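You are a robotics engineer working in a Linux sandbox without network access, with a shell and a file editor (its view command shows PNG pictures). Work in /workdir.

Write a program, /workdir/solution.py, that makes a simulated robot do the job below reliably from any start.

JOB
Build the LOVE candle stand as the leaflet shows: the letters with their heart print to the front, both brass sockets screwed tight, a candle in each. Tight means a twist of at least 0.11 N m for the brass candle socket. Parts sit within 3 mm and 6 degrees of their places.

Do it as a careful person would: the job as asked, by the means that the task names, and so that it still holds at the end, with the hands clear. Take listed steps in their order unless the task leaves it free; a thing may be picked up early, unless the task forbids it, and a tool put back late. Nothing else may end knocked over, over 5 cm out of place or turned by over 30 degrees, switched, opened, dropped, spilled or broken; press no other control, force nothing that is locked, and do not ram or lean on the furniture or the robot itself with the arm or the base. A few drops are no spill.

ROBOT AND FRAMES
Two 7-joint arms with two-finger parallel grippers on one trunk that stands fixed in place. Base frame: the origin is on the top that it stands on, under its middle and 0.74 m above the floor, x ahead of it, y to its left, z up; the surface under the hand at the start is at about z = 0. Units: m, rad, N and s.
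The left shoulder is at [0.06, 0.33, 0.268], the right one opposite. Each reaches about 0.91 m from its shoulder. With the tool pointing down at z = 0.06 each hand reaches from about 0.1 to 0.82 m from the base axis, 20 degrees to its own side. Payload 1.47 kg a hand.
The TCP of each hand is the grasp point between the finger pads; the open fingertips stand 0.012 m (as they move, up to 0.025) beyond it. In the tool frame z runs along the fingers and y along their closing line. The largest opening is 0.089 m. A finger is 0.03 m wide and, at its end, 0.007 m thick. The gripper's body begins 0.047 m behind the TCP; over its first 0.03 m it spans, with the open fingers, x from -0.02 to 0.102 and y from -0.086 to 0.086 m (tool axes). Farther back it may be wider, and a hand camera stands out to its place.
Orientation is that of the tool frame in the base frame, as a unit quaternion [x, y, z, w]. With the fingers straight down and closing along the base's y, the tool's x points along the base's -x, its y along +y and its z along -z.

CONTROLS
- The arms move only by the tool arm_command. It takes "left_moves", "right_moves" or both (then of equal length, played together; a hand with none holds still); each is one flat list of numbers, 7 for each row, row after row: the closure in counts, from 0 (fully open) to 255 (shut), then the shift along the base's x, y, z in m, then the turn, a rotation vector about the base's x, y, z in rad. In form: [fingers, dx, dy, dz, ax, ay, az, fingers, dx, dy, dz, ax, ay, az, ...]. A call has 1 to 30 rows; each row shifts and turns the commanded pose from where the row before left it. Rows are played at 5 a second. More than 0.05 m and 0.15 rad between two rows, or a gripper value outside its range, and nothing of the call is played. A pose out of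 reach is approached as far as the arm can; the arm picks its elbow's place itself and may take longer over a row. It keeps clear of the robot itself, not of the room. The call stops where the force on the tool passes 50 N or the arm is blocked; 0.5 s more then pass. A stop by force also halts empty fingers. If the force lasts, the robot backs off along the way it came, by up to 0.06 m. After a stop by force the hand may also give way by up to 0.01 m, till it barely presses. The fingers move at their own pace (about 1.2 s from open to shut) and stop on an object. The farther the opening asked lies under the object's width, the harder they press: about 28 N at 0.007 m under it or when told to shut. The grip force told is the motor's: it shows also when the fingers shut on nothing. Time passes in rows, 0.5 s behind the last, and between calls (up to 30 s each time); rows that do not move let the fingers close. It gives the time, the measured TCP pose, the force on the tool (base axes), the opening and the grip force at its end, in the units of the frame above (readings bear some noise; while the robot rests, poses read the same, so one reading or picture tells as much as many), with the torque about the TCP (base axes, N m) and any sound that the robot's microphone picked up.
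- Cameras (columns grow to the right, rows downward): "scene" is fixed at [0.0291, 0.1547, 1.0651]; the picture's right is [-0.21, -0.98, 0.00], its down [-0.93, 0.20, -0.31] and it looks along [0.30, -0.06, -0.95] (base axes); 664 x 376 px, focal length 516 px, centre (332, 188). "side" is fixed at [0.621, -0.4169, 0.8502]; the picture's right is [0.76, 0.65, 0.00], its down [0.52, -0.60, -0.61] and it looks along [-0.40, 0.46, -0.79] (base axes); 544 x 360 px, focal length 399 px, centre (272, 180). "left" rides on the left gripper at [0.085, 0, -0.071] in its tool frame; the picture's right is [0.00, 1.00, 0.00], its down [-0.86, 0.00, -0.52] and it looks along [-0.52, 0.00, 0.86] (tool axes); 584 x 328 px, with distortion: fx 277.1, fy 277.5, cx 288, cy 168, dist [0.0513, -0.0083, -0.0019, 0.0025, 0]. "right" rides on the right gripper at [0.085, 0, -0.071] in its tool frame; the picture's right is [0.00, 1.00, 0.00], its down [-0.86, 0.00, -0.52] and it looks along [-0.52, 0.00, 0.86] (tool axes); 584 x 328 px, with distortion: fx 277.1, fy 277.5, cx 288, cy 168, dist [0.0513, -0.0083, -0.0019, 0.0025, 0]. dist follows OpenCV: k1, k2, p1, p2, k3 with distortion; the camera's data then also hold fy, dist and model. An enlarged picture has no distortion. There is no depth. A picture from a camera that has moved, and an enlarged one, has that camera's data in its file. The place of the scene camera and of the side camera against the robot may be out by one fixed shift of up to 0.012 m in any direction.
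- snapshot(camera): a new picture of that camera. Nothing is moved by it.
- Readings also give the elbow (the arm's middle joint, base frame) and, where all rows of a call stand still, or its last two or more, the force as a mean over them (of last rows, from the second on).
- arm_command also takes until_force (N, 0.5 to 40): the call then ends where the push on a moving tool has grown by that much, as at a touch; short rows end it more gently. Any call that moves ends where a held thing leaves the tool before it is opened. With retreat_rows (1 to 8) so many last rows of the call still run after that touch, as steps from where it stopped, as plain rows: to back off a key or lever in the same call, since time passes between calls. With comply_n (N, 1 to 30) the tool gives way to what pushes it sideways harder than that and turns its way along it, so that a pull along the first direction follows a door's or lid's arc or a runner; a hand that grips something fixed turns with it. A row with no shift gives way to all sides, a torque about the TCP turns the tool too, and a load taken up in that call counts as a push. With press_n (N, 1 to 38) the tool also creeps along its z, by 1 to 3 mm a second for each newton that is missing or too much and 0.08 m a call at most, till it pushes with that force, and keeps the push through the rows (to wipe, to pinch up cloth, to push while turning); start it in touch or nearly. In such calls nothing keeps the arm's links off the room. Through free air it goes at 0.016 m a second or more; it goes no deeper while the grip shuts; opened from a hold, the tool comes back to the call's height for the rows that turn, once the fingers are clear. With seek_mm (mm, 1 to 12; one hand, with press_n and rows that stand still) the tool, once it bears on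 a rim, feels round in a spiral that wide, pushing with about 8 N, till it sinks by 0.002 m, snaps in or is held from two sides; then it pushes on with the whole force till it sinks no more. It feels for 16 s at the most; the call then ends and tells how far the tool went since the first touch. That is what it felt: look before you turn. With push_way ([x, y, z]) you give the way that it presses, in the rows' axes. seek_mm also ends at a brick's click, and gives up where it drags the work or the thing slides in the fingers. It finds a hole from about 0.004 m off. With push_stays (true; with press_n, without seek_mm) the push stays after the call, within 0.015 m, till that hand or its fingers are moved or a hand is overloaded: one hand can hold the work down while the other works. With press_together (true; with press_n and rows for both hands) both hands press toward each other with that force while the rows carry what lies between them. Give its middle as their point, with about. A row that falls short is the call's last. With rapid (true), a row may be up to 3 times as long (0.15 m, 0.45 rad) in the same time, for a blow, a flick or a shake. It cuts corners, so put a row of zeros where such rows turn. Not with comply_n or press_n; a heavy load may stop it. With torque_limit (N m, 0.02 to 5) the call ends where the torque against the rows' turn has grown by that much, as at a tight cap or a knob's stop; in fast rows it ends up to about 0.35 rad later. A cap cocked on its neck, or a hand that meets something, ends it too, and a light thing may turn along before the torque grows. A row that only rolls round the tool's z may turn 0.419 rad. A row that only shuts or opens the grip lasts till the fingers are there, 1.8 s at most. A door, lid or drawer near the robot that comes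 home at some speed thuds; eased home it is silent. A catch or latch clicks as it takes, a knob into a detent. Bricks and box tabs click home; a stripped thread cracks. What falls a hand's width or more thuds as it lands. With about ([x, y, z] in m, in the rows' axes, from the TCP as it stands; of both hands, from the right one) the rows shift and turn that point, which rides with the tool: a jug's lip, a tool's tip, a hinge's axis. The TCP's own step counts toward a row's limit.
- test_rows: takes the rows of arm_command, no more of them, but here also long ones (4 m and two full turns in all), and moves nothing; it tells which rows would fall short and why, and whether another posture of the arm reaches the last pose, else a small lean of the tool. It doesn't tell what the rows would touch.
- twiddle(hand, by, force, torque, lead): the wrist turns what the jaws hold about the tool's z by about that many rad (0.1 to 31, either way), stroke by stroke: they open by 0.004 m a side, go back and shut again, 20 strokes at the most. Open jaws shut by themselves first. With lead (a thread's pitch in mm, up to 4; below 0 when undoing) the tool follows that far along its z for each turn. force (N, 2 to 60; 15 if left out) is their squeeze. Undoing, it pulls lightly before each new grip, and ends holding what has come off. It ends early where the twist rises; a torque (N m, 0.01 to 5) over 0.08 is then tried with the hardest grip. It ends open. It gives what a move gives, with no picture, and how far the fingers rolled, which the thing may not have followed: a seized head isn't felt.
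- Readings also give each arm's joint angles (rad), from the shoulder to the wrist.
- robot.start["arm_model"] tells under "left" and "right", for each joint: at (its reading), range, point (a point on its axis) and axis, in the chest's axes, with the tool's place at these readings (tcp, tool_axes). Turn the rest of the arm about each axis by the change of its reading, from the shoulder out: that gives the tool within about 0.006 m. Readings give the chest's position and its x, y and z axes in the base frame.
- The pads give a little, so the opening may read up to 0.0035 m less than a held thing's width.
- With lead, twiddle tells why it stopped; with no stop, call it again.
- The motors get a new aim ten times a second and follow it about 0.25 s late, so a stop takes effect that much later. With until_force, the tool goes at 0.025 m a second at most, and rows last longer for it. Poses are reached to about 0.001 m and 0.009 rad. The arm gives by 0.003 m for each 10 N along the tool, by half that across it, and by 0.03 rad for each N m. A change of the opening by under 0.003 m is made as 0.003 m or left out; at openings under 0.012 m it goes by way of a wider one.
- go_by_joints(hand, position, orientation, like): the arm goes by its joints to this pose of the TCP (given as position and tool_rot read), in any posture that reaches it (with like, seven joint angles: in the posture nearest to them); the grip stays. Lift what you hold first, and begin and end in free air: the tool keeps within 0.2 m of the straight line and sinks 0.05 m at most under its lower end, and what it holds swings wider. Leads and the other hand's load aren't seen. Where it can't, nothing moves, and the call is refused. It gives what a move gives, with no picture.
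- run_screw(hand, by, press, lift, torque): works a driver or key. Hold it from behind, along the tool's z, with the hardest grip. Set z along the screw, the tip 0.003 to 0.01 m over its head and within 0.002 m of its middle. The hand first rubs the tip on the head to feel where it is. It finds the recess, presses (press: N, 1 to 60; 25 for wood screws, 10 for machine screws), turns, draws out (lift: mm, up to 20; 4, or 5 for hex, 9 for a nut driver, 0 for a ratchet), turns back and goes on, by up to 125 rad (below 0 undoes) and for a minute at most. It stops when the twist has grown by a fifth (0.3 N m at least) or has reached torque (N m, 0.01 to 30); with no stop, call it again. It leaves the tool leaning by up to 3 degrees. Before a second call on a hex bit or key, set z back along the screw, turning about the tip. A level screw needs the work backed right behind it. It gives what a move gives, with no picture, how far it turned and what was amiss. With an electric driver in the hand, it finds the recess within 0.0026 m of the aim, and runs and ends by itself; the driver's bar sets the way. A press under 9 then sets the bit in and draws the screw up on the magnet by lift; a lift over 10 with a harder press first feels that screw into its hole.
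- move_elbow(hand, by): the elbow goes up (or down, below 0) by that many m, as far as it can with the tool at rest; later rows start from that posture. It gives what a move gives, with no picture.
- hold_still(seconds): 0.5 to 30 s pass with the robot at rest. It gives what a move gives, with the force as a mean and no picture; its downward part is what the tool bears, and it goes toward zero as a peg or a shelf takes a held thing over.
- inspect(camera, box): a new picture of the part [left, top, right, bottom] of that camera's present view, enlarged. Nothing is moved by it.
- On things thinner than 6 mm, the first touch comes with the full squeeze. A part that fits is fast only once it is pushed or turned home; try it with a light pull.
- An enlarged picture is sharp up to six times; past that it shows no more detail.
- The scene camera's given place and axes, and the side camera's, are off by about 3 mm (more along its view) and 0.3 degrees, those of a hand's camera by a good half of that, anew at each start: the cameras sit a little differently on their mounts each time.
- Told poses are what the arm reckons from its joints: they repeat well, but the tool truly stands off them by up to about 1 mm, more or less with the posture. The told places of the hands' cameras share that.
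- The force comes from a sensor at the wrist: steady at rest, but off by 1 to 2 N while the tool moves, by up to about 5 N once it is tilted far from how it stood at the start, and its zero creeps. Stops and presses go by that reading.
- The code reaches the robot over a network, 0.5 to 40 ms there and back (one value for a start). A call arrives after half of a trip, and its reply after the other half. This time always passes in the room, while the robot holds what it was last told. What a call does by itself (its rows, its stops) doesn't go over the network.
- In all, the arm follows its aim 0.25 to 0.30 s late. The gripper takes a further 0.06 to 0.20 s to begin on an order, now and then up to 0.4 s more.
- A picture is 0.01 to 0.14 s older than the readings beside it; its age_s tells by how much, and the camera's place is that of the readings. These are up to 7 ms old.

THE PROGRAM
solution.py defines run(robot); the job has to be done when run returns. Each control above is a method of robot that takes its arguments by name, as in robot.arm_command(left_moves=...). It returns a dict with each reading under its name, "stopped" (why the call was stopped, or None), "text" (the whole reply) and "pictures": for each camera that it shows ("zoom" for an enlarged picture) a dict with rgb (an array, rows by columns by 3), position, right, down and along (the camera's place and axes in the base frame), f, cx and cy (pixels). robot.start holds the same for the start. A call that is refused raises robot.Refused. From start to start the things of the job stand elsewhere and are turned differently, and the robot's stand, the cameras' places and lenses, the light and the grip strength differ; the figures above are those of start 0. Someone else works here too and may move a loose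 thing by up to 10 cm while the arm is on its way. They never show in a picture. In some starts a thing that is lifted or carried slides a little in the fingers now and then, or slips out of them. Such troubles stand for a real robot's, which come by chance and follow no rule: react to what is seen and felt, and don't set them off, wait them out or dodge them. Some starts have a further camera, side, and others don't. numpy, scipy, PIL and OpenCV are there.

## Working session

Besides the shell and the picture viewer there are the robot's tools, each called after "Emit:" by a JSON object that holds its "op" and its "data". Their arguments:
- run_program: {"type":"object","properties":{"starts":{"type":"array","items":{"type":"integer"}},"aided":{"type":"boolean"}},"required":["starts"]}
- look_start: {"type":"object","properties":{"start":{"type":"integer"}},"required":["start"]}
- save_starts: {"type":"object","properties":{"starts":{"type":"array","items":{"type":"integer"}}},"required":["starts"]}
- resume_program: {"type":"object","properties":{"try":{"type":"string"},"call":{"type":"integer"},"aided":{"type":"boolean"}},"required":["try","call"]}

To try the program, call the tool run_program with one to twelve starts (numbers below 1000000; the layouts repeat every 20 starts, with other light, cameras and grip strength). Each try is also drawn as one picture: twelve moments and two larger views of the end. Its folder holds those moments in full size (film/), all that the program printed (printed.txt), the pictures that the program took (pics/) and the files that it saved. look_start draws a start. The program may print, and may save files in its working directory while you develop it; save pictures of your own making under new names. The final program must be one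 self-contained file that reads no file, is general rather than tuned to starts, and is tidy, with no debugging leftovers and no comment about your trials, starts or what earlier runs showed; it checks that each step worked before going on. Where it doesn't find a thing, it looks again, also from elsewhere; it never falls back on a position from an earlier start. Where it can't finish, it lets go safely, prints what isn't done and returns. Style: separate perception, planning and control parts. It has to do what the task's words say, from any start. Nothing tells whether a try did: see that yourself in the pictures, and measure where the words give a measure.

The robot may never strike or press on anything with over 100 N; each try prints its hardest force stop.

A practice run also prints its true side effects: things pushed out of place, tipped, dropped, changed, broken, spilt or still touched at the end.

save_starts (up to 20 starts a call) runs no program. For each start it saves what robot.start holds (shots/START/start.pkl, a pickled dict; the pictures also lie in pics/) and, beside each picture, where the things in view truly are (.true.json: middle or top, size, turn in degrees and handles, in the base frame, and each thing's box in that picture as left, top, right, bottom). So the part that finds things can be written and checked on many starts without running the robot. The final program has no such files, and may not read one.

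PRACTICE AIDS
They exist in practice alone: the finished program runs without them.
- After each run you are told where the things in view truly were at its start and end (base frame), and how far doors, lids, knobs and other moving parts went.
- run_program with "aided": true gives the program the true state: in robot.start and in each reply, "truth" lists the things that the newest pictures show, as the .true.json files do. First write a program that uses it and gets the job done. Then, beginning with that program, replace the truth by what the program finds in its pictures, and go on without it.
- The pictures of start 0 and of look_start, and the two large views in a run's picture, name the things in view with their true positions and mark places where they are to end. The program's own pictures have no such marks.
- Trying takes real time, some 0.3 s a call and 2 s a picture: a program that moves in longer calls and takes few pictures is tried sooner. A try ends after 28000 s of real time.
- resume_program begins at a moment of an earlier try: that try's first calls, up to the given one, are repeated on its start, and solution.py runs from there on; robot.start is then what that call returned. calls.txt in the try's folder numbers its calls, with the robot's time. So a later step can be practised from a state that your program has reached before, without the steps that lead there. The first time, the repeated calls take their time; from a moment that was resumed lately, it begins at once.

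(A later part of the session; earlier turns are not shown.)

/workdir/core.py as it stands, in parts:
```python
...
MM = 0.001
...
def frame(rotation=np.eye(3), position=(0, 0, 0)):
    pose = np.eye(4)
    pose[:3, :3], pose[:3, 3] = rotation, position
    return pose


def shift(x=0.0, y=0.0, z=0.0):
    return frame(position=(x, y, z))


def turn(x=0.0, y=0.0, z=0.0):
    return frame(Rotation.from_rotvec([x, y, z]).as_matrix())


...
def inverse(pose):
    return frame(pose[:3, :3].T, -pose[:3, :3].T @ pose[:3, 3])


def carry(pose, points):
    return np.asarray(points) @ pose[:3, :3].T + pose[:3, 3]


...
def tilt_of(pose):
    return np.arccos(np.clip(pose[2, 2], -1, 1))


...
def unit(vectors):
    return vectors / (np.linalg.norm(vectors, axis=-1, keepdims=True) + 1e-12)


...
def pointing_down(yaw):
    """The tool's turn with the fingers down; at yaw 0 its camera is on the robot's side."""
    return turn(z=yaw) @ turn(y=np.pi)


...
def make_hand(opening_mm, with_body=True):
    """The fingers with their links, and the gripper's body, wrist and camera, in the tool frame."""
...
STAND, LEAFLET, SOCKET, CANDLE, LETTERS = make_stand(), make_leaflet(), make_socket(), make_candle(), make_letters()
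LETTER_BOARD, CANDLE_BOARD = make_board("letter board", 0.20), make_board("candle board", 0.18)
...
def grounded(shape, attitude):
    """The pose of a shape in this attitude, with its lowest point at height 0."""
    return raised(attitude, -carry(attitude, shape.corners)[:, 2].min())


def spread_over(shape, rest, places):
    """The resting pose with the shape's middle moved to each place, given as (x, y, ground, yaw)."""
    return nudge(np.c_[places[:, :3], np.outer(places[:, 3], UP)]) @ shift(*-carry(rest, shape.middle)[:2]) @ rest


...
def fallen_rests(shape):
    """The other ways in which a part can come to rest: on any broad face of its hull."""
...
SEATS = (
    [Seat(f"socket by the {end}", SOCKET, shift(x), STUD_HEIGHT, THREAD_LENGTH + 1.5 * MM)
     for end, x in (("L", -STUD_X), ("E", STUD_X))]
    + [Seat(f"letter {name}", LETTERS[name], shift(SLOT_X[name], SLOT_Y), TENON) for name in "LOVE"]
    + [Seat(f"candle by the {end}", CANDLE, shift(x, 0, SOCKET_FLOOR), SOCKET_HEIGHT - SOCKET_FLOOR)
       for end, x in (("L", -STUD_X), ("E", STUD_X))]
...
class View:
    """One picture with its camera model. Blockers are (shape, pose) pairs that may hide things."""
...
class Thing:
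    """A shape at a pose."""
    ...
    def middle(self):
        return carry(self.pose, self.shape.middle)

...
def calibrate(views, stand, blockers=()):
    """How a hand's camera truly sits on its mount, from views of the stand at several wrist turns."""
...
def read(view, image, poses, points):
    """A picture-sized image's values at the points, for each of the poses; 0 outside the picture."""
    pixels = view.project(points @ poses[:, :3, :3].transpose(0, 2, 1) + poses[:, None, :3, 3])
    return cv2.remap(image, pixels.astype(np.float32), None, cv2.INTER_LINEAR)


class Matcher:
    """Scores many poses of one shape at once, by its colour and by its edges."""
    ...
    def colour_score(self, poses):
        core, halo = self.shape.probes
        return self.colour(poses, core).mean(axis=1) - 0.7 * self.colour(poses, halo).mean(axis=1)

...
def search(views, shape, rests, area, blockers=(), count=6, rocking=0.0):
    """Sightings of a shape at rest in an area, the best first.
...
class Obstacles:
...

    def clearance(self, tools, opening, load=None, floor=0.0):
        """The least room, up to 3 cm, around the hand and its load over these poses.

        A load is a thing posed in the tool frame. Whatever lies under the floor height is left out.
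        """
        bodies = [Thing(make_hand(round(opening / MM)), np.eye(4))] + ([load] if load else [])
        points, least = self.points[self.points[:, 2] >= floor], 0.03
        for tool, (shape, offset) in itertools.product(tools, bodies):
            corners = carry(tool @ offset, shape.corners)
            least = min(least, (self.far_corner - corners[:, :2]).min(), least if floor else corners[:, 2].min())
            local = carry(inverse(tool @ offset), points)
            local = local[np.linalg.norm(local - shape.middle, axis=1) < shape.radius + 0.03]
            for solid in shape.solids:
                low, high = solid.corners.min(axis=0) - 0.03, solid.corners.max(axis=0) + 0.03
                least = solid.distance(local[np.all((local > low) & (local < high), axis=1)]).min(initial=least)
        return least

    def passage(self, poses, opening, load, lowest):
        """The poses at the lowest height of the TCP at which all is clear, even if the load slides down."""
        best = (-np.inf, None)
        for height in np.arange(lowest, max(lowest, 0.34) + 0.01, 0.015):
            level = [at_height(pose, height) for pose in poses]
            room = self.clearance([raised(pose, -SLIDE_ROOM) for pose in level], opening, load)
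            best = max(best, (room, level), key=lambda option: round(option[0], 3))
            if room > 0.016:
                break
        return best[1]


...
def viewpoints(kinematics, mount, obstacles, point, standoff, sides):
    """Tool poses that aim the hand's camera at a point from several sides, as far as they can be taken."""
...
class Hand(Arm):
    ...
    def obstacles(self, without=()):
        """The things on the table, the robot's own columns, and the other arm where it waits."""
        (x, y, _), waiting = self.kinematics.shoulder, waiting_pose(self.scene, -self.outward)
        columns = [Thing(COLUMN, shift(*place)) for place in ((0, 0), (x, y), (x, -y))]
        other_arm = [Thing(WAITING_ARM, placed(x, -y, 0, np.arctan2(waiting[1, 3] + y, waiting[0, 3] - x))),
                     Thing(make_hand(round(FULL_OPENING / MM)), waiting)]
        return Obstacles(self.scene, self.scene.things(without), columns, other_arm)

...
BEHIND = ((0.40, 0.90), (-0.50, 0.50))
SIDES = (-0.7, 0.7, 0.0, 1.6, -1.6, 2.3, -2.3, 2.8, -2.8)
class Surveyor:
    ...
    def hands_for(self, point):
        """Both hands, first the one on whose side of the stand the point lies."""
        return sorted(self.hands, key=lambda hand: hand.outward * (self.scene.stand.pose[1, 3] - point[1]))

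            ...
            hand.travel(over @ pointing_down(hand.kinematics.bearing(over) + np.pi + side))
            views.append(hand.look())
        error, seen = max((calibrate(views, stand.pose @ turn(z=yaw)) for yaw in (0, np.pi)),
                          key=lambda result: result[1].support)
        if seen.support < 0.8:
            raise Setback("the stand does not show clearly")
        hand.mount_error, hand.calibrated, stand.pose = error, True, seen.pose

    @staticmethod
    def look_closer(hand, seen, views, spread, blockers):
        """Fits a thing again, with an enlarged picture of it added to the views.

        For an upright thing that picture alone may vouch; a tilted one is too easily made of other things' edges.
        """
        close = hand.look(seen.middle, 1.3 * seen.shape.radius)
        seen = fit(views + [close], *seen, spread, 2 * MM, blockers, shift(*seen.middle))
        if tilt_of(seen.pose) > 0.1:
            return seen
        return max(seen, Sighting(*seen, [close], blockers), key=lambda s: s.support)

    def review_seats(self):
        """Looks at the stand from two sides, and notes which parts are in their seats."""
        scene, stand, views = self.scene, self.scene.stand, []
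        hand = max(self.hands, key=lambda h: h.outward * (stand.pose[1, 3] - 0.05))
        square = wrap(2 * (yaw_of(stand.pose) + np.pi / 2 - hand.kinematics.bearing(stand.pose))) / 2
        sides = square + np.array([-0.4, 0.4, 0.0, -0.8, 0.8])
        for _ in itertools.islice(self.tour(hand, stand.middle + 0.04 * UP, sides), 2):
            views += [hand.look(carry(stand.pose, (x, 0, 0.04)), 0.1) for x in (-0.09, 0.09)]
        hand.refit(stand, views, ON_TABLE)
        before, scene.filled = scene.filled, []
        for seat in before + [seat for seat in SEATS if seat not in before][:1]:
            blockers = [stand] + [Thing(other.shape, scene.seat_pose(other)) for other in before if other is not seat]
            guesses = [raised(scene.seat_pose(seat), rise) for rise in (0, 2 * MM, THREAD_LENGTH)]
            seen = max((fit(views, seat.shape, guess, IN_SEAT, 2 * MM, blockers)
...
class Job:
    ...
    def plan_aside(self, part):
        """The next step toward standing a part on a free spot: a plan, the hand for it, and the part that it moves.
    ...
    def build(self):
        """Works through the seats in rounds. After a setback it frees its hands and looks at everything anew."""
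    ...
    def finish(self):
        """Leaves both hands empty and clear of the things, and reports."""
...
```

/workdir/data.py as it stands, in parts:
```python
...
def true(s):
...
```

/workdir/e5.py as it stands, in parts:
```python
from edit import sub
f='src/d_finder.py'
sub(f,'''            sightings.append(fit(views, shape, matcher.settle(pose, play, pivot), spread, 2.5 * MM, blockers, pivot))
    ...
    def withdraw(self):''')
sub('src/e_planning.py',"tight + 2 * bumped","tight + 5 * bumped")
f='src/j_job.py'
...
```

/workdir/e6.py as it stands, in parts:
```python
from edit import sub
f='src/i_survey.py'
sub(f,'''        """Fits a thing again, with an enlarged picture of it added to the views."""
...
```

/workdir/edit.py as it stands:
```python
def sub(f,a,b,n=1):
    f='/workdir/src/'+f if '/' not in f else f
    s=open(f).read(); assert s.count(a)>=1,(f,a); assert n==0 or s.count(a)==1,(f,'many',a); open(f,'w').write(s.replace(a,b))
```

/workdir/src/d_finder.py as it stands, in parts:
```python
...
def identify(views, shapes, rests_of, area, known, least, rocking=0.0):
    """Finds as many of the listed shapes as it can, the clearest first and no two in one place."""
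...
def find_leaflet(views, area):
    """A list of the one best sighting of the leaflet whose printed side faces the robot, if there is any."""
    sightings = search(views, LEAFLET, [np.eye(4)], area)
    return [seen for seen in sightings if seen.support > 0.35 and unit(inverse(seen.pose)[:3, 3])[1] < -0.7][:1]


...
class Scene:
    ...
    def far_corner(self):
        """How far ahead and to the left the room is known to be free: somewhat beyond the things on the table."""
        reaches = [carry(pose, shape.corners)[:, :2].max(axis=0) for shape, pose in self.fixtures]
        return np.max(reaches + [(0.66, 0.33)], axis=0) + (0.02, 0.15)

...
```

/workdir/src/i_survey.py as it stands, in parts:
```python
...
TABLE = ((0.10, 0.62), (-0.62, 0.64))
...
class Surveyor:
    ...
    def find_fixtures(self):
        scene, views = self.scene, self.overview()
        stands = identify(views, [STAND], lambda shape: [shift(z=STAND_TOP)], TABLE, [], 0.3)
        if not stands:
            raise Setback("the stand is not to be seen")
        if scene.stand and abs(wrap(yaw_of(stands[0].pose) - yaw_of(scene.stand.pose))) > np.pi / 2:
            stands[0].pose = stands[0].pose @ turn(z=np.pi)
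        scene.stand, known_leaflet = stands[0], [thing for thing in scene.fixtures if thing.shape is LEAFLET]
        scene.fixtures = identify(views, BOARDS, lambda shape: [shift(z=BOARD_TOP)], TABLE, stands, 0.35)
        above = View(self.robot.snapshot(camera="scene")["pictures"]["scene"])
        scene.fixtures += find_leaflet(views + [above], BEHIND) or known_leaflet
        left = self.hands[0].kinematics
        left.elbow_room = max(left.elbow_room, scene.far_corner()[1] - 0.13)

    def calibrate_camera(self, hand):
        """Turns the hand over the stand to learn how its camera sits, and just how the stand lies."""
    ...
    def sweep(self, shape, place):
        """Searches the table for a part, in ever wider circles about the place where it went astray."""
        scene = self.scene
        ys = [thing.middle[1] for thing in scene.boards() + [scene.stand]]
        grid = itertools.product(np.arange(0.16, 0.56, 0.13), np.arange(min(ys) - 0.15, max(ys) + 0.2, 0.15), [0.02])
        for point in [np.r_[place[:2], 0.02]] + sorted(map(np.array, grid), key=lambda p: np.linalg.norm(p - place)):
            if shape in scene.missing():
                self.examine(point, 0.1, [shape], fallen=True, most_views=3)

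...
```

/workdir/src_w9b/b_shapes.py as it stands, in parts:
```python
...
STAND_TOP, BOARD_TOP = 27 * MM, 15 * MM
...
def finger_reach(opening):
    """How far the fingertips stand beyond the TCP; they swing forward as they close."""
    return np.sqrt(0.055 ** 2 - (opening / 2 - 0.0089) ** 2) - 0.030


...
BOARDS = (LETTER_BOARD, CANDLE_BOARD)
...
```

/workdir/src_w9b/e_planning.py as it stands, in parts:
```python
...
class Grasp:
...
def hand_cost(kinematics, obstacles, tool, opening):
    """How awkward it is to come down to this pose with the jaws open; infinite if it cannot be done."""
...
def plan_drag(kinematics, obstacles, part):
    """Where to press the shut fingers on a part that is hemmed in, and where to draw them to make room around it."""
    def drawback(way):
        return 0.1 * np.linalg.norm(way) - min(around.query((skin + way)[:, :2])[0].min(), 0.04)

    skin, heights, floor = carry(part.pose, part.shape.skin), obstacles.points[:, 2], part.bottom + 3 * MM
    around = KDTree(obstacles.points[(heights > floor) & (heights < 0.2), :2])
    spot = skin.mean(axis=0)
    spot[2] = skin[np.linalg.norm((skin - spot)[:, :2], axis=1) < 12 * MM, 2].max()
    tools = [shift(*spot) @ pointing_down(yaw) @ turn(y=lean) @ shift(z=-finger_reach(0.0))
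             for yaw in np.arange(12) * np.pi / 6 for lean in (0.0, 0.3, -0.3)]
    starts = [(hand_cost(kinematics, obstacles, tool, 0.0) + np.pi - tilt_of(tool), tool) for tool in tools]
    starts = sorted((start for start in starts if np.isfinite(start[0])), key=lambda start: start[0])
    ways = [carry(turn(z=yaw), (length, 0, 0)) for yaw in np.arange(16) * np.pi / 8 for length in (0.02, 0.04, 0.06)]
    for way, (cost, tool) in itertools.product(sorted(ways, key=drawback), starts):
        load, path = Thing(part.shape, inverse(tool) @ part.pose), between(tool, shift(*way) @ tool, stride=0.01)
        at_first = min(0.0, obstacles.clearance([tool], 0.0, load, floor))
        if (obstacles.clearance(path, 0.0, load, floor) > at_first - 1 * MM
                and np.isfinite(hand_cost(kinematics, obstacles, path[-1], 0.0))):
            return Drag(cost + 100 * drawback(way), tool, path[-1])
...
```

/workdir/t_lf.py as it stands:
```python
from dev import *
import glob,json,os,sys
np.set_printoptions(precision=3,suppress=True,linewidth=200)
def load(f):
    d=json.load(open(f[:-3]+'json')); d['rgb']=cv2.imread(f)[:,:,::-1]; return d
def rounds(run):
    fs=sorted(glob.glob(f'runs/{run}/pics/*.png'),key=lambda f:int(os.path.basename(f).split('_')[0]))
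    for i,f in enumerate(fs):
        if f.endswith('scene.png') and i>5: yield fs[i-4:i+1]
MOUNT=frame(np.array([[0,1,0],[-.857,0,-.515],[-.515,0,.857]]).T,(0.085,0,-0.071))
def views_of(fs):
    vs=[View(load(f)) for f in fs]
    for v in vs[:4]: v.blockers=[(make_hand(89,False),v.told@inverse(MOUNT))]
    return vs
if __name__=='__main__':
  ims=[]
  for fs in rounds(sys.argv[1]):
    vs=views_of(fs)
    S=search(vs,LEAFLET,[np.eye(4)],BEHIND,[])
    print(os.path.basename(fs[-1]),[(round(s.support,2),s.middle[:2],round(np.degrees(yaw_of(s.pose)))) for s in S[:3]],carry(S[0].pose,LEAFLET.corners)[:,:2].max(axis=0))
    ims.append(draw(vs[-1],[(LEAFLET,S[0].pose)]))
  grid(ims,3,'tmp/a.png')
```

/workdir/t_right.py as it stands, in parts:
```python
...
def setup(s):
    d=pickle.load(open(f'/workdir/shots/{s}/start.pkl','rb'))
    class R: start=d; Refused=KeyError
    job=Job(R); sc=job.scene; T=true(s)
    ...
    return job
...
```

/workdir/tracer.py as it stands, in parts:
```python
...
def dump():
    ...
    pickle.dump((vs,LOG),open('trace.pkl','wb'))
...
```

View /workdir/tmp/a.png

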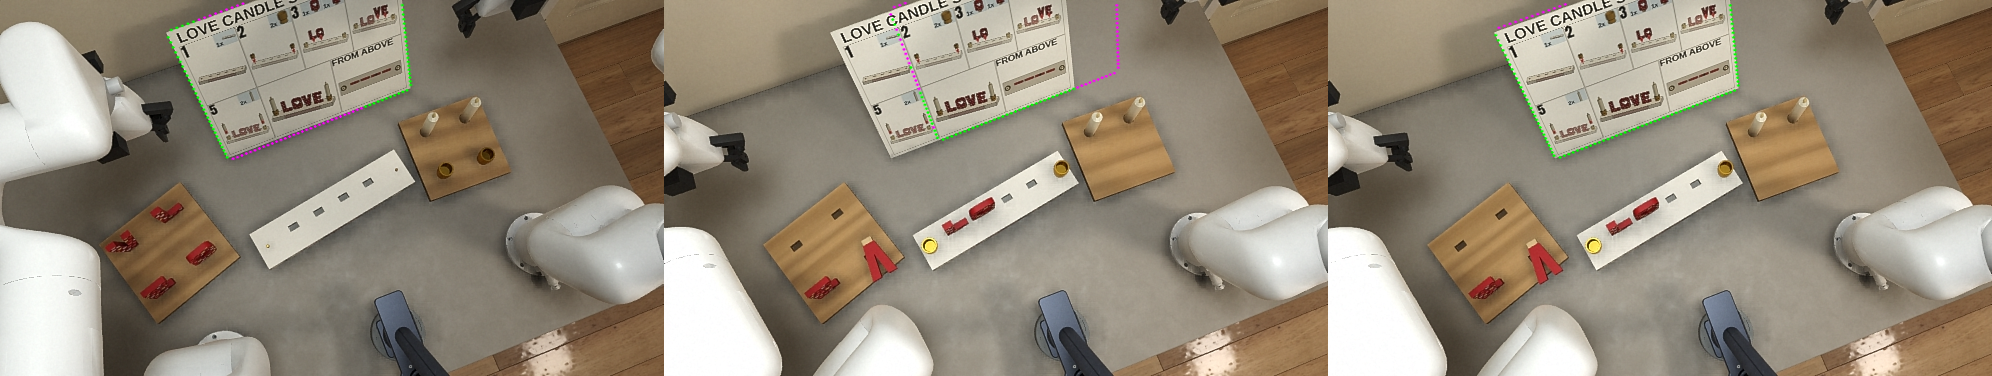

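```bash
cd /workdir && cat > t_fx2.py <<'EOF'
from t_lf import *
from data import true
from multiprocessing import Pool
def one(a):
    run,fs=a; vs=views_of(fs); T=true(int(run.split('start')[1])%20); P=T['leaflet'][0]
    S=[s for s in search(vs,LEAFLET,[np.eye(4)],BEHIND) if unit(inverse(s.pose)[:3,3])[1]<-0.7]
    M=Matcher(vs,LEAFLET); M1=Matcher(vs[-1:],LEAFLET)
    return run,os.path.basename(fs[-1])[:4],[(np.linalg.norm(s.middle-carry(P,LEAFLET.middle)),s.support,M.colour_score(s.pose[None])[0],M1.colour_score(s.pose[None])[0]) for s in S]
jobs=[]
for r in sorted(os.listdir('runs')):
    if r[:3]>='028' and os.path.isdir(f'runs/{r}/pics'):
        R=[fs for fs in rounds(r) if all(f.endswith(('left.png','right.png')) for f in fs[:4])]
        jobs+=[(r,fs) for fs in R[:3]]
print(len(jobs),flush=True)
with Pool(2) as p: R=p.map(one,jobs)
pickle.dump(R,open('tmp/lf.pkl','wb'))
for w in (0,1,2,4,100):
    m=[]
    for run,n,S in R:
        S=np.array(S).reshape(-1,4); v=S[:,1]+w*S[:,2]; g=S[:,0]<0.025
        m.append((v[g].max(initial=-9)-v[~g].max(initial=-1))/(1+w))
    print(w,np.sort(m)[:8].round(3))
print('true: least support, colour',np.min([np.array([s for s in S if s[0]<.025]).max(axis=0)[1:] for _,_,S in R if any(s[0]<.025 for s in S)],axis=0))
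print([(r,n) for r,n,S in R if not any(s[0]<.025 for s in S)])
EOF
timeout 570 python t_fx2.py
```

```text
101
0 [-0.011  0.026  0.039  0.081  0.083  0.084  0.091  0.094]
1 [0.08  0.08  0.091 0.095 0.12  0.129 0.129 0.133]
2 [0.038 0.065 0.085 0.105 0.111 0.121 0.131 0.132]
4 [0.004 0.043 0.044 0.077 0.085 0.093 0.103 0.104]
100 [-0.058 -0.043  0.014  0.016  0.02   0.027  0.032  0.036]
true: least support, colour [0.383 0.208 0.528]
[]
```

```bash
cd /workdir && python - <<'EOF'
from edit import sub
sub('src/d_finder.py','''    """A list of the one best sighting of the leaflet whose printed side faces the robot, if there is any."""
    sightings = search(views, LEAFLET, [np.eye(4)], area)
    return [seen for seen in sightings if seen.support > 0.35 and unit(inverse(seen.pose)[:3, 3])[1] < -0.7][:1]
''','''    """The leaflet, with its printed side toward the robot, or None.

    The lines between its panels look like its edges, so the colour within the outline counts as well.
    """
    matcher = Matcher(views, LEAFLET)
    sightings = [seen for seen in search(views, LEAFLET, [np.eye(4)], area)
                 if seen.support > 0.3 and unit(inverse(seen.pose)[:3, 3])[1] < -0.7]
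    return max(sightings, key=lambda s: s.support + matcher.colour_score(s.pose[None])[0], default=None)
''')
sub('src/i_survey.py','''        scene.stand, known_leaflet = stands[0], [thing for thing in scene.fixtures if thing.shape is LEAFLET]
        scene.fixtures = identify(views, BOARDS, lambda shape: [shift(z=BOARD_TOP)], TABLE, stands, 0.35)
        above = View(self.robot.snapshot(camera="scene")["pictures"]["scene"])
        scene.fixtures += find_leaflet(views + [above], BEHIND) or known_leaflet
''','''        above = View(self.robot.snapshot(camera="scene")["pictures"]["scene"])
        boards = identify(views, BOARDS, lambda shape: [shift(z=BOARD_TOP)], TABLE, stands, 0.35)
        latest = {thing.shape: thing for thing in scene.fixtures + boards + [find_leaflet(views + [above], BEHIND)]
                  if thing}
        scene.stand, scene.fixtures = stands[0], list(latest.values())
''')
sub('src/i_survey.py','''        ys = [thing.middle[1] for thing in scene.boards() + [scene.stand]]
        grid = itertools.product(np.arange(0.16, 0.56, 0.13), np.arange(min(ys) - 0.15, max(ys) + 0.2, 0.15), [0.02])
''','''        right = min(thing.middle[1] for thing in scene.boards() + [scene.stand]) - 0.25
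        ys = np.arange(scene.far_corner()[1] - 0.06, right, -0.15)
        grid = itertools.product(np.arange(0.16, 0.56, 0.13), ys, [0.02])
''')
EOF
sh build.sh; sed -n 40,70p t_right.py; cat t_r2.py | head -30; grep -n "def fallen_rests" -B8 -A22 src/b_shapes.py
```

```text
            w=(d.end-d.start)[:3,3]; o+=f' | drag {h.side[0]} {d.cost:.1f} {(w[:2]*1e3).round()}'
            part=Thing(shape,shift(*w)@part.pose); continue
        o+=f' | {h.side[0]} c{pl.cost:.1f} lean{np.pi-tilt_of(pl.source@pl.grasp.tool):.1f} w{pl.grasp.width*1e3:.0f}+{pl.grasp.room*1e3:.0f} t{np.degrees(tilt_of(pl.target)):.0f}'
        part=Thing(shape,grounded(shape,pl.target))
        if tilt_of(part.pose)<0.05:
            p2=job.plan_for(seat,part); o+=f' | fill {p2[1].side[0]} {p2[0].cost:.1f}'; break
    return o+f' {time.time()-t:.0f}s'
if __name__=='__main__':
    np.set_printoptions(precision=2)
    with Pool(2) as p:
        for o in p.imap(one,range(int(sys.argv[1]),int(sys.argv[2]))): print(o,flush=True)
from t_right import *
np.set_printoptions(precision=2)
with Pool(2) as p:
    for o in p.imap(one,[int(a) for a in sys.argv[1:]]): print(o,flush=True)
254-
255-
256-def upright_rests(shape):
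257-    """How a part stands upright: in its hole in a board, or on top of the ground."""
258-    sunk = shift(z=CANDLE_HOLE_FLOOR - BOARD_TOP if shape is CANDLE else 0.0)
259-    return [sunk] + [grounded(shape, np.eye(4))] * (shape is not SOCKET)
260-
261-
262:def fallen_rests(shape):
263-    """The other ways in which a part can come to rest: on any broad face of its hull."""
264-    if shape.walls:
265-        return [grounded(shape, turn(x=angle)) for angle in (np.pi / 2, np.pi)[:1 + (shape is SOCKET)]]
266-    hull, areas = ConvexHull(shape.corners), collections.Counter()
267-    for plane, (a, b, c) in zip(hull.equations, shape.corners[hull.simplices]):
268-        areas[tuple(plane[:3].round(3) + 0.0)] += np.linalg.norm(np.cross(b - a, c - a)) / 2
269-    downs = [normal for normal, area in areas.items() if area > 200 * MM ** 2 and normal[2] > -0.5]
270-    return [grounded(shape, frame(Rotation.align_vectors([-UP], [down])[0].as_matrix())) for down in downs]
271-
272-
273-@dataclasses.dataclass(eq=False)
274-class Seat:
275-    """Where a part goes, in the stand's frame.
276-
277-    Entry is the height over that pose at which it starts to go in. Under the height of its play it counts as in:
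278-    for a socket that is on its thread.
279-    """
280-
281-    name: str
282-    shape: Shape
283-    pose: np.ndarray
284-    entry: float
```

```bash
cd /workdir && cat > t_wall.py <<'EOF'
from t_right import *
np.set_printoptions(precision=2,suppress=True)
def wall(i):
    rng=np.random.default_rng(i); s=13 if i==0 else rng.integers(20); job=setup(s); sc=job.scene
    k=5 if i==0 else rng.integers(2,6) if i%4 else rng.choice([0,6])
    for seat in SEATS[:k+1]:
        part=[p for p in sc.loose if p.shape is seat.shape][0]; sc.loose.remove(part)
        if seat is not SEATS[k]: sc.filled.append(seat)
    shape=SEATS[k].shape; rests=fallen_rests(shape); rests=[r for r in rests if abs(r[2,1])>0.9] or rests[:1]
    wy=max(0.53,[b for b in sc.boards() if b.shape is LETTER_BOARD][0].middle[1]+0.32)
    part=Thing(shape,spread_over(shape,rests[rng.integers(len(rests))],np.array([[rng.uniform(.18,.55),0.4,0,rng.random()*6.28]]))[0])
    if i==0:
        c=[Thing(shape,spread_over(shape,r,np.array([[.25,.485,0,a]]))[0]) for r in rests for a in np.arange(36)*np.pi/18]; part=min(c,key=lambda t:t.pose[1,2])
    part.pose=shift(y=wy-carry(part.pose,shape.corners)[:,1].max()-(rng.random()*0.06 if i%2 else 0.003))@part.pose
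    o=f'{i} lay{s} wall{wy:.2f} far{sc.far_corner()[1]:.2f} {shape.name} {part.middle.round(2)}'; t=time.time()
    S=job.surveyor; ys=sc.far_corner()[1]-0.06; xs=np.arange(0.16,0.56,0.13); p=np.array([xs[np.abs(xs-part.middle[0]).argmin()],ys,.02]); h=S.hands_for(p)[0]
    o+=f' views{len(list(viewpoints(h.kinematics,h.mount,h.obstacles(),p,0.3,SIDES)))}'
    for step in range(5):
        sc.loose.append(part)
        try: pl,h,_=job.plan_aside(part)
        except Setback: o+=' | NONE'; break
        sc.loose.remove(part)
        if isinstance(pl,Drag):
            w=(pl.end-pl.start)[:3,3]; o+=f' | drag {h.side[0]} {pl.cost:.1f} lean{np.pi-tilt_of(pl.start):.1f} {(w[:2]*1e3).round()}'; part=Thing(shape,shift(*w)@part.pose); continue
        o+=f' | {h.side[0]} c{pl.cost:.1f} lean{np.pi-tilt_of(pl.source@pl.grasp.tool):.1f} w{pl.grasp.width*1e3:.0f} t{np.degrees(tilt_of(pl.target)):.0f}'
        part=Thing(shape,grounded(shape,pl.target))
        if tilt_of(part.pose)<0.05: break
    return o+f' {time.time()-t:.0f}s'
if __name__=='__main__':
    with Pool(2) as p:
        for o in p.imap(wall,range(int(sys.argv[1]),int(sys.argv[2]))): print(o,flush=True)
EOF
timeout 570 python t_wall.py 0 16
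```

```text
0 lay13 wall0.53 far0.48 E [0.25 0.49 0.01] views2 | l c5.7 lean1.0 w48 t0 29s
1 lay9 wall0.63 far0.56 V [0.23 0.56 0.01] views3 | NONE 1s
2 lay16 wall0.65 far0.59 O [0.48 0.61 0.01] views3 | NONE 1s
3 lay16 wall0.65 far0.59 L [0.48 0.6  0.01] views3 | NONE 1s
4 lay14 wall0.53 far0.48 candle [0.37 0.47 0.01] views2 | l c1.3 lean1.0 w21 t0 18s
5 lay13 wall0.53 far0.48 E [0.37 0.49 0.01] views2 | NONE 1s
6 lay8 wall0.68 far0.61 V [0.32 0.64 0.01] views3 | NONE 1s
7 lay18 wall0.63 far0.56 V [0.47 0.58 0.01] views3 | NONE 1s
8 lay14 wall0.53 far0.48 socket [0.55 0.51 0.01] views2 | NONE 1s
9 lay8 wall0.68 far0.61 E [0.4  0.61 0.01] views3 | NONE 1s
10 lay15 wall0.61 far0.55 E [0.49 0.57 0.01] views2 | NONE 1s
11 lay2 wall0.58 far0.53 L [0.4  0.54 0.01] views2 | NONE 1s
12 lay12 wall0.68 far0.62 socket [0.53 0.65 0.01] views3 | NONE 2s
13 lay17 wall0.58 far0.51 E [0.48 0.55 0.01] views2 | NONE 1s
14 lay3 wall0.68 far0.64 E [0.44 0.64 0.01] views3 | NONE 1s
15 lay18 wall0.63 far0.56 V [0.31 0.55 0.01] views3 | l c25.6 lean0.2 w30 t90 | r c1.2 lean0.6 w52 t0 14s
```

```bash
cd /workdir && python - <<'EOF'
from edit import sub
sub('src/e_planning.py','''    def drawback(way):
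        return 0.1 * np.linalg.norm(way) - min(around.query((skin + way)[:, :2])[0].min(), 0.04)

    skin, heights, floor = carry(part.pose, part.shape.skin), obstacles.points[:, 2], part.bottom + 3 * MM
    around = KDTree(obstacles.points[(heights > floor) & (heights < 0.2), :2])
    spot = skin.mean(axis=0)
    spot[2] = skin[np.linalg.norm((skin - spot)[:, :2], axis=1) < 12 * MM, 2].max()
    tools = [shift(*spot) @ pointing_down(yaw) @ turn(y=lean) @ shift(z=-finger_reach(0.0))
             for yaw in np.arange(12) * np.pi / 6 for lean in (0.0, 0.3, -0.3)]
    starts = [(hand_cost(kinematics, obstacles, tool, 0.0) + np.pi - tilt_of(tool), tool) for tool in tools]
    starts = sorted((start for start in starts if np.isfinite(start[0])), key=lambda start: start[0])
    ways = [carry(turn(z=yaw), (length, 0, 0)) for yaw in np.arange(16) * np.pi / 8 for length in (0.02, 0.04, 0.06)]
''','''    def drawback(way):
        drawn = (skin + way)[:, :2]
        return 0.1 * np.linalg.norm(way) - min(around.query(drawn)[0].min(), (corner - drawn).min(), 0.04)

    skin, heights, floor = carry(part.pose, part.shape.skin), obstacles.points[:, 2], part.bottom + 3 * MM
    around, corner = KDTree(obstacles.points[(heights > floor) & (heights < 0.2), :2]), obstacles.far_corner
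    inward = np.minimum(skin[:, :2].mean(axis=0), corner - 0.01)
    spot = skin[KDTree(skin[:, :2]).query(inward, 40)[1]].mean(axis=0)
    spot[2] = skin[np.linalg.norm((skin - spot)[:, :2], axis=1) < 12 * MM, 2].max()
    obstacles = obstacles.essential
    tools = [shift(*spot) @ pointing_down(yaw) @ turn(y=lean) @ shift(z=-finger_reach(0.0))
             for yaw in np.arange(12) * np.pi / 6 for lean in (0.0, 0.3, -0.3, 0.6)]
    starts = [(hand_cost(kinematics, obstacles, tool, 0.0) + np.pi - tilt_of(tool), tool) for tool in tools]
    starts = sorted((start for start in starts if np.isfinite(start[0])), key=lambda start: start[0])
    ways = [carry(turn(z=yaw), (length, 0, 0)) for yaw in np.arange(16) * np.pi / 8
            for length in (0.02, 0.04, 0.06, 0.09)]
''')
EOF
sh build.sh; grep -n "skin" src/b_shapes.py | head; timeout 570 python t_wall.py 1 16
```

```text
36:    def skin(self, spacing):
64:    def skin(self):
65:        return np.vstack([s.skin(self.grain) for s in self.solids])
68:    def fine_skin(self):
69:        return np.vstack([self.corners] + [s.skin(2 * MM) for s in self.solids])
1 lay9 wall0.63 far0.56 V [0.23 0.56 0.01] views3 | drag l 1.0 lean0.3 [-64. -64.] | l c13.4 lean0.4 w52 t90 | l c0.9 lean0.6 w52 t0 62s
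2 lay16 wall0.65 far0.59 O [0.48 0.61 0.01] views3 | drag l -2.3 lean0.3 [  0. -90.] | l c10.3 lean0.4 w52 t90 | l c0.4 lean0.8 w52 t0 39s
3 lay16 wall0.65 far0.59 L [0.48 0.6  0.01] views3 | drag l -2.6 lean0.3 [  0. -90.] | l c10.3 lean0.4 w19 t90 | l c0.2 lean0.8 w19 t0 35s
4 lay14 wall0.53 far0.48 candle [0.37 0.47 0.01] views2 | l c1.3 lean1.0 w21 t0 18s
5 lay13 wall0.53 far0.48 E [0.37 0.49 0.01] views2 | drag l -2.8 lean0.3 [  0. -90.] | l c12.8 lean0.0 w48 t90 | r c0.6 lean0.6 w48 t0 64s
6 lay8 wall0.68 far0.61 V [0.32 0.64 0.01] views3 | drag l -0.1 lean0.3 [  0. -90.] | l c21.7 lean0.6 w52 t0 35s
7 lay18 wall0.63 far0.56 V [0.47 0.58 0.01] views3 | drag l -2.0 lean0.3 [  0. -90.] | l c24.6 lean0.4 w37 t90 | r c0.9 lean0.6 w52 t0 38s
8 lay14 wall0.53 far0.48 socket [0.55 0.51 0.01] views2 | drag l -1.9 lean0.3 [  0. -90.] | l c10.8 lean0.2 w34 t90 | l c0.3 lean1.0 w30 t0 38s
9 lay8 wall0.68 far0.61 E [0.4  0.61 0.01] views3 | drag l -2.5 lean0.3 [ 34. -83.] | l c11.1 lean0.4 w48 t90 | l c0.8 lean0.6 w48 t0 30s
10 lay15 wall0.61 far0.55 E [0.49 0.57 0.01] views2 | drag l -1.9 lean0.3 [  0. -90.] | l c0.8 lean0.6 w40 t0 18s
11 lay2 wall0.58 far0.53 L [0.4  0.54 0.01] views2 | drag l -2.1 lean0.3 [  0. -90.] | l c10.6 lean0.4 w19 t90 | r c0.3 lean0.8 w19 t0 32s
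12 lay12 wall0.68 far0.62 socket [0.53 0.65 0.01] views3 | NONE 2s
13 lay17 wall0.58 far0.51 E [0.48 0.55 0.01] views2 | drag l -0.9 lean0.3 [  0. -90.] | drag l -3.8 lean0.0 [-14. -14.] | l c1.6 lean0.8 w40 t0 18s
14 lay3 wall0.68 far0.64 E [0.44 0.64 0.01] views3 | drag l -2.6 lean0.3 [  0. -90.] | l c10.5 lean0.2 w48 t90 | l c0.5 lean0.8 w48 t0 22s
15 lay18 wall0.63 far0.56 V [0.31 0.55 0.01] views3 | l c25.6 lean0.2 w30 t90 | r c1.2 lean0.6 w52 t0 14s
```

```bash
cd /workdir && python - <<'EOF'
from edit import sub
sub('src/e_planning.py','''    def clearance(self, tools, opening, load=None, floor=0.0):
        """The least room, up to 3 cm, around the hand and its load over these poses.

        A load is a thing posed in the tool frame. Whatever lies under the floor height is left out.
        """
        bodies = [Thing(make_hand(round(opening / MM)), np.eye(4))] + ([load] if load else [])
        points, least = self.points[self.points[:, 2] >= floor], 0.03
        for tool, (shape, offset) in itertools.product(tools, bodies):
''','''    @staticmethod
    def bodies(opening, load):
        """The hand and its load, as things posed in the tool frame."""
        return [Thing(make_hand(round(opening / MM)), np.eye(4))] + ([load] if load else [])

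    def within_walls(self, tool, opening, load):
        """The pose, drawn back as far as the hand or its load would reach beyond the free room."""
        corners = np.vstack([carry(tool @ offset, shape.corners) for shape, offset in self.bodies(opening, load)])
        return shift(*np.minimum(0, self.far_corner - corners[:, :2].max(axis=0))) @ tool

    def clearance(self, tools, opening, load=None, floor=0.0):
        """The least room, up to 3 cm, around the hand and its load over these poses.

        Whatever lies under the floor height is left out.
        """
        points, least = self.points[self.points[:, 2] >= floor], 0.03
        for tool, (shape, offset) in itertools.product(tools, self.bodies(opening, load)):
''')
sub('src/e_planning.py','''        best = (-np.inf, None)
        for height''','''        best, poses = (-np.inf, None), [self.within_walls(pose, opening, load) for pose in poses]
        for height''')
EOF
sh build.sh; awk 'length>120' core.py | wc -l; (timeout 1500 python t_fake.py 0 20 > tmp/fake.txt; timeout 1500 python t_right.py 0 30 > tmp/right.txt) ; cut -c1-150 tmp/fake.txt; cut -c1-170 tmp/right.txt
```

```text
0
Still running in the background as job /tmp/bash_jobs.1000/c2be7747b3b5 (pid 12923).
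```

```bash
cd /workdir && cut -c1-150 tmp/fake.txt; cut -c1-170 tmp/right.txt
```

```text
0 rrllllrr elbow0  35s
1 rrlrllrr elbow0 noswing:r:socketL noswing:r:V noswing:r:V+look noswing:r:candleL noswingL:r:candleL 51s
2 rrlrlrrr elbow11 noswing:r:candleL 39s
3 rrllllrr elbow0 noswing:r:socketE 52s
4 rrlrllrr elbow0  46s
5 rrllllrr elbow0  28s
6 rrllllrr elbow0  31s
7 rrllllrr elbow0  28s
8 rrlrllrr elbow0  45s
9 rrlllrrr elbow0  45s
10 rrllllrr elbow0  38s
11 rrllllrr elbow0  33s
12 rrllllrr elbow0  32s
13 rrlllrrr elbow0  43s
14 rrlllrrr elbow8  35s
15 rrllllrr elbow0  30s
16 rrllllrr elbow0  33s
17 rrllllrr elbow0  34s
18 rrllllrr elbow0 noswing:r:socketE 42s
19 rrllllrr elbow0  31s
0 lay17 E [0.35 0.23 0.02] t90 | l c0.6 lean0.6 w48+20 t0 | fill l 0.7 12s
1 lay9 V [ 0.23 -0.02  0.03] t90 | r c5.1 lean0.6 w52+20 t0 | fill l 0.3 27s
2 lay16 L [0.42 0.06 0.03] t90 | l c10.3 lean0.2 w19+20 t90 | r c0.4 lean0.6 w19+20 t0 | fill l 0.1 45s
3 lay16 socket [ 0.34 -0.26  0.03] t90 | r c10.7 lean0.0 w34+20 t90 | r c0.3 lean1.0 w30+20 t0 | fill r 0.6 42s
4 lay14 candle [ 0.25 -0.39  0.03] t90 | l c0.6 lean0.6 w21+20 t0 | fill l 0.2 20s
5 lay13 candle [ 0.29 -0.32  0.03] t90 | r c0.6 lean0.6 w21+20 t0 | fill r 0.3 23s
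6 lay8 V [0.2  0.27 0.02] t90 | l c12.9 lean0.8 w52+20 t90 | l c2.0 lean0.6 w52+9 t0 | fill l 0.7 103s
7 lay18 E [ 0.27 -0.08  0.03] t90 | l c11.1 lean0.2 w48+20 t90 | l c0.6 lean0.6 w48+20 t0 | fill l 0.8 32s
8 lay14 L [0.15 0.05 0.04] t180 | drag r -3.8 [20.  0.] | drag r -3.8 [-18.   8.] | drag r -3.8 [-14.  14.] | drag r -3.8 [-8. 18.] | drag r -3.8 [-8. 18.] 152s
9 lay8 candle [0.21 0.11 0.04] t90 | drag r -3.3 [-40.   0.] | l c2.5 lean0.6 w21+20 t0 | fill r 0.6 33s
10 lay15 candle [ 0.4  -0.49  0.03] t90 | r c1.7 lean0.8 w21+20 t0 | fill l 0.0 62s
11 lay2 socket [ 0.28 -0.57  0.01] t90 | r c7.0 lean1.0 w30+9 t0 | fill r 0.1 61s
12 lay12 L [0.34 0.01 0.03] t90 | l c0.5 lean0.6 w19+20 t0 | fill l 0.5 10s
13 lay17 candle [ 0.44 -0.23  0.01] t90 | r c0.2 lean0.6 w21+20 t0 | fill l 0.0 15s
14 lay3 candle [ 0.21 -0.31  0.03] t90 | r c0.8 lean1.0 w21+20 t0 | fill r 0.5 20s
15 lay18 E [ 0.36 -0.03  0.04] t180 | l c14.8 lean0.4 w48+20 t90 | l c1.0 lean0.6 w48+20 t0 | fill l 0.8 35s
16 lay10 V [0.25 0.37 0.03] t79 | l c13.0 lean0.4 w12+20 t90 | r c0.6 lean0.8 w12+20 t0 | fill r 0.8 69s
17 lay14 candle [ 0.26 -0.44  0.03] t90 | r c0.3 lean0.6 w21+20 t0 | fill l 0.2 17s
18 lay17 O [ 0.33 -0.07  0.03] t90 | r c0.7 lean0.8 w52+20 t0 | fill l 0.1 22s
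19 lay11 O [ 0.27 -0.06  0.03] t90 | l c3.2 lean0.6 w52+9 t0 | fill r 0.5 8s
20 lay17 L [0.18 0.01 0.02] t118 | l c10.3 lean0.0 w12+20 t90 | l c0.3 lean0.8 w12+20 t0 | fill l 0.5 67s
21 lay6 candle [0.29 0.02 0.01] t90 | r c0.5 lean0.6 w21+20 t0 | fill r 0.3 17s
22 lay15 L [0.3  0.04 0.03] t90 | r c0.3 lean0.8 w19+20 t0 | fill l 0.0 14s
23 lay0 E [0.44 0.48 0.06] t180 | l c10.9 lean1.0 w48+20 t90 | l c0.6 lean0.6 w48+20 t0 | fill l 1.1 34s
24 lay7 L [0.3  0.28 0.04] t180 | l c11.5 lean0.4 w48+20 t90 | l c0.3 lean0.8 w19+20 t0 | fill r 0.0 66s
25 lay10 socket [ 0.28 -0.59  0.02] t180 | r c15.3 lean1.0 w30+20 t90 | l c1.1 lean1.0 w30+20 t0 | fill r 0.1 117s
26 lay17 O [0.38 0.27 0.02] t90 | l c12.2 lean0.4 w52+20 t90 | l c0.5 lean0.8 w52+20 t0 | fill r 0.8 48s
27 lay0 E [0.33 0.38 0.04] t90 | l c1.5 lean0.6 w12+20 t0 | fill r 0.7 28s
28 lay13 candle [ 0.3  -0.42  0.03] t90 | r c11.6 lean0.0 w21+20 t90 | l c3.3 lean0.8 w21+20 t0 | fill l 0.4 87s
29 lay18 socket [ 0.24 -0.02  0.04] t180 | l c10.5 lean1.0 w30+20 t90 | l c0.5 lean0.6 w30+20 t0 | fill r 0.1 100s
```

```bash
cd /workdir && ls runs/053_start1053/pics | grep png | sort -n | sed -n 1,22p | tr '\n' ' '; cat > shim_resume3.py <<'EOF'
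import sys; sys.path.insert(0,'/workdir')
import contextlib, tracer, pickle, core, numpy as np, traceback, re, json, glob, os, cv2
from core import *
from data import true
def load(f):
    d=json.load(open(f[:-3]+'json')); d['rgb']=cv2.imread(f)[:,:,::-1]; return d
def go(robot):
    run,k,upto,place=min(json.load(open('/workdir/resume.json')),key=lambda c:abs(c[4]-robot.start['time_s']))[:4]
    n=int(run.split("start")[1]); now=robot.start; spy=tracer.Spy(robot); spy.start=pickle.load(open(f'/workdir/shots/{n}/start.pkl','rb'))
    job=Job(spy); sc=job.scene; T=true(n%20)
    fs=sorted(glob.glob(f'/workdir/runs/{run}/pics/*.png'),key=lambda f:int(os.path.basename(f).split('_')[0]))
    i=[j for j,f in enumerate(fs) if f.endswith('scene.png')][1]
    for h,ff in zip(job.hands,(fs[i+1:i+5],fs[i+5:i+9])):
        vs=[View(load(f)) for f in ff]
        for v in vs: v.blockers=[(make_hand(89,False),v.told@inverse(h.mount))]
        h.mount_error,seen=calibrate(vs,T['stand'][0]); h.calibrated=True; print('recal',ff,seen.support)
    job.hands[0].readings.update({k:v for k,v in now.items() if k!='pictures'})
    for h in job.hands: h.aim=h.tool
    sc.stand=Thing(STAND,seen.pose); sc.filled=list(SEATS[:k])
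    job.undone=lambda:[s for s in SEATS[:upto] if s not in sc.filled]
    sv=job.surveyor.survey; job.surveyor.survey=lambda p:sv(np.array(place) if p is None else p)
    job.build(); job.finish()
def run(robot):
    with open('log.txt','w') as f, contextlib.redirect_stdout(f):
        try: go(robot)
        except Exception: print(traceback.format_exc())
        tracer.dump()
    L=open('log.txt').read().split('\n')
    print('\n'.join([l[:130] for l in L if l.startswith(('!! DROP','!! SETB','!! |','== stand_aside','== drag','Not','Done','Traceback'))][:24]+[l[:160] for l in L[-3:]]))
EOF
echo '[["053_start1053",5,8,[0.24,0.26,0.1],530]]' > resume.json; cp shim_resume3.py solution.py
```

```text
000_left.png 000_right.png 000_scene.png 000_side.png 004_left.png 007_right.png 010_left.png 013_right.png 016_scene.png 021_left.png 023_left.png 026_left.png 028_left.png 035_right.png 037_right.png 039_right.png 042_right.png 047_zoom.png 049_zoom.png 050_zoom.png 055_zoom.png 057_zoom.png 
```

Emit:
{"op": "save_starts", "data": {"starts": [1053]}}

```text
shots/1053: start.pkl, pics/000_scene.true.json, pics/000_right.true.json, pics/000_left.true.json, pics/000_side.true.json
```

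Emit:
{"op": "resume_program", "data": {"try": "053_start1053", "call": 358, "aided": true}}

```text
start 1053: the program ran to its end; ended at 980 s after 256 calls; force stops 0; side effects: none; picture: runs/055_start1053/film.png
truly, at the start (base frame, m): letter stand middle [0.332, -0.088, 0.017], turned -76.0 degrees; block letter l middle [0.35, 0.16, 0.045], turned -90.0 degrees; block letter o middle [0.24, 0.16, 0.045], turned -90.0 degrees; block letter v middle [0.35, 0.26, 0.045], turned -90.0 degrees; block letter e middle [0.24, 0.26, 0.045], turned -90.0 degrees; battery taper candle middle [0.345, -0.365, 0.063], turned -90.0 degrees; battery taper candle middle [0.345, -0.455, 0.063], turned -90.0 degrees; brass candle socket middle [0.253, -0.351, 0.032], turned 82.0 degrees; brass candle socket middle [0.269, -0.47, 0.032], turned 149.0 degrees; leaflet middle [0.558, -0.072, 0.133], turned -90.0 degrees; candle board middle [0.295, -0.41, 0.008], turned -90.0 degrees; letter board middle [0.295, 0.21, 0.008], turned -90.0 degrees
truly, at the end (base frame, m): letter stand middle [0.332, -0.084, 0.017], turned -77.0 degrees; block letter l middle [0.32, 0.003, 0.057], turned -77.0 degrees; block letter o middle [0.333, -0.054, 0.057], turned -77.0 degrees; block letter v middle [0.346, -0.11, 0.057], turned -76.0 degrees; block letter e middle [0.359, -0.166, 0.057], turned -76.0 degrees; battery taper candle middle [0.367, -0.229, 0.099], turned -12.0 degrees; battery taper candle middle [0.297, 0.063, 0.099], turned 58.0 degrees; brass candle socket middle [0.366, -0.23, 0.044], turned -14.0 degrees; brass candle socket middle [0.297, 0.062, 0.044], turned 97.0 degrees; candle board middle [0.295, -0.41, 0.008], turned -90.0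 degrees; letter board middle [0.294, 0.21, 0.008], turned -90.0 degrees
== stand_aside t708 
!! SETBACK in carry_to the left elbow would come too near the wall
Done.
 go_by_joints t980 r tool(420.1 -483.8 300.3 h-180) w88.9 ey-0.30 j4 2.14  True
Done.
```

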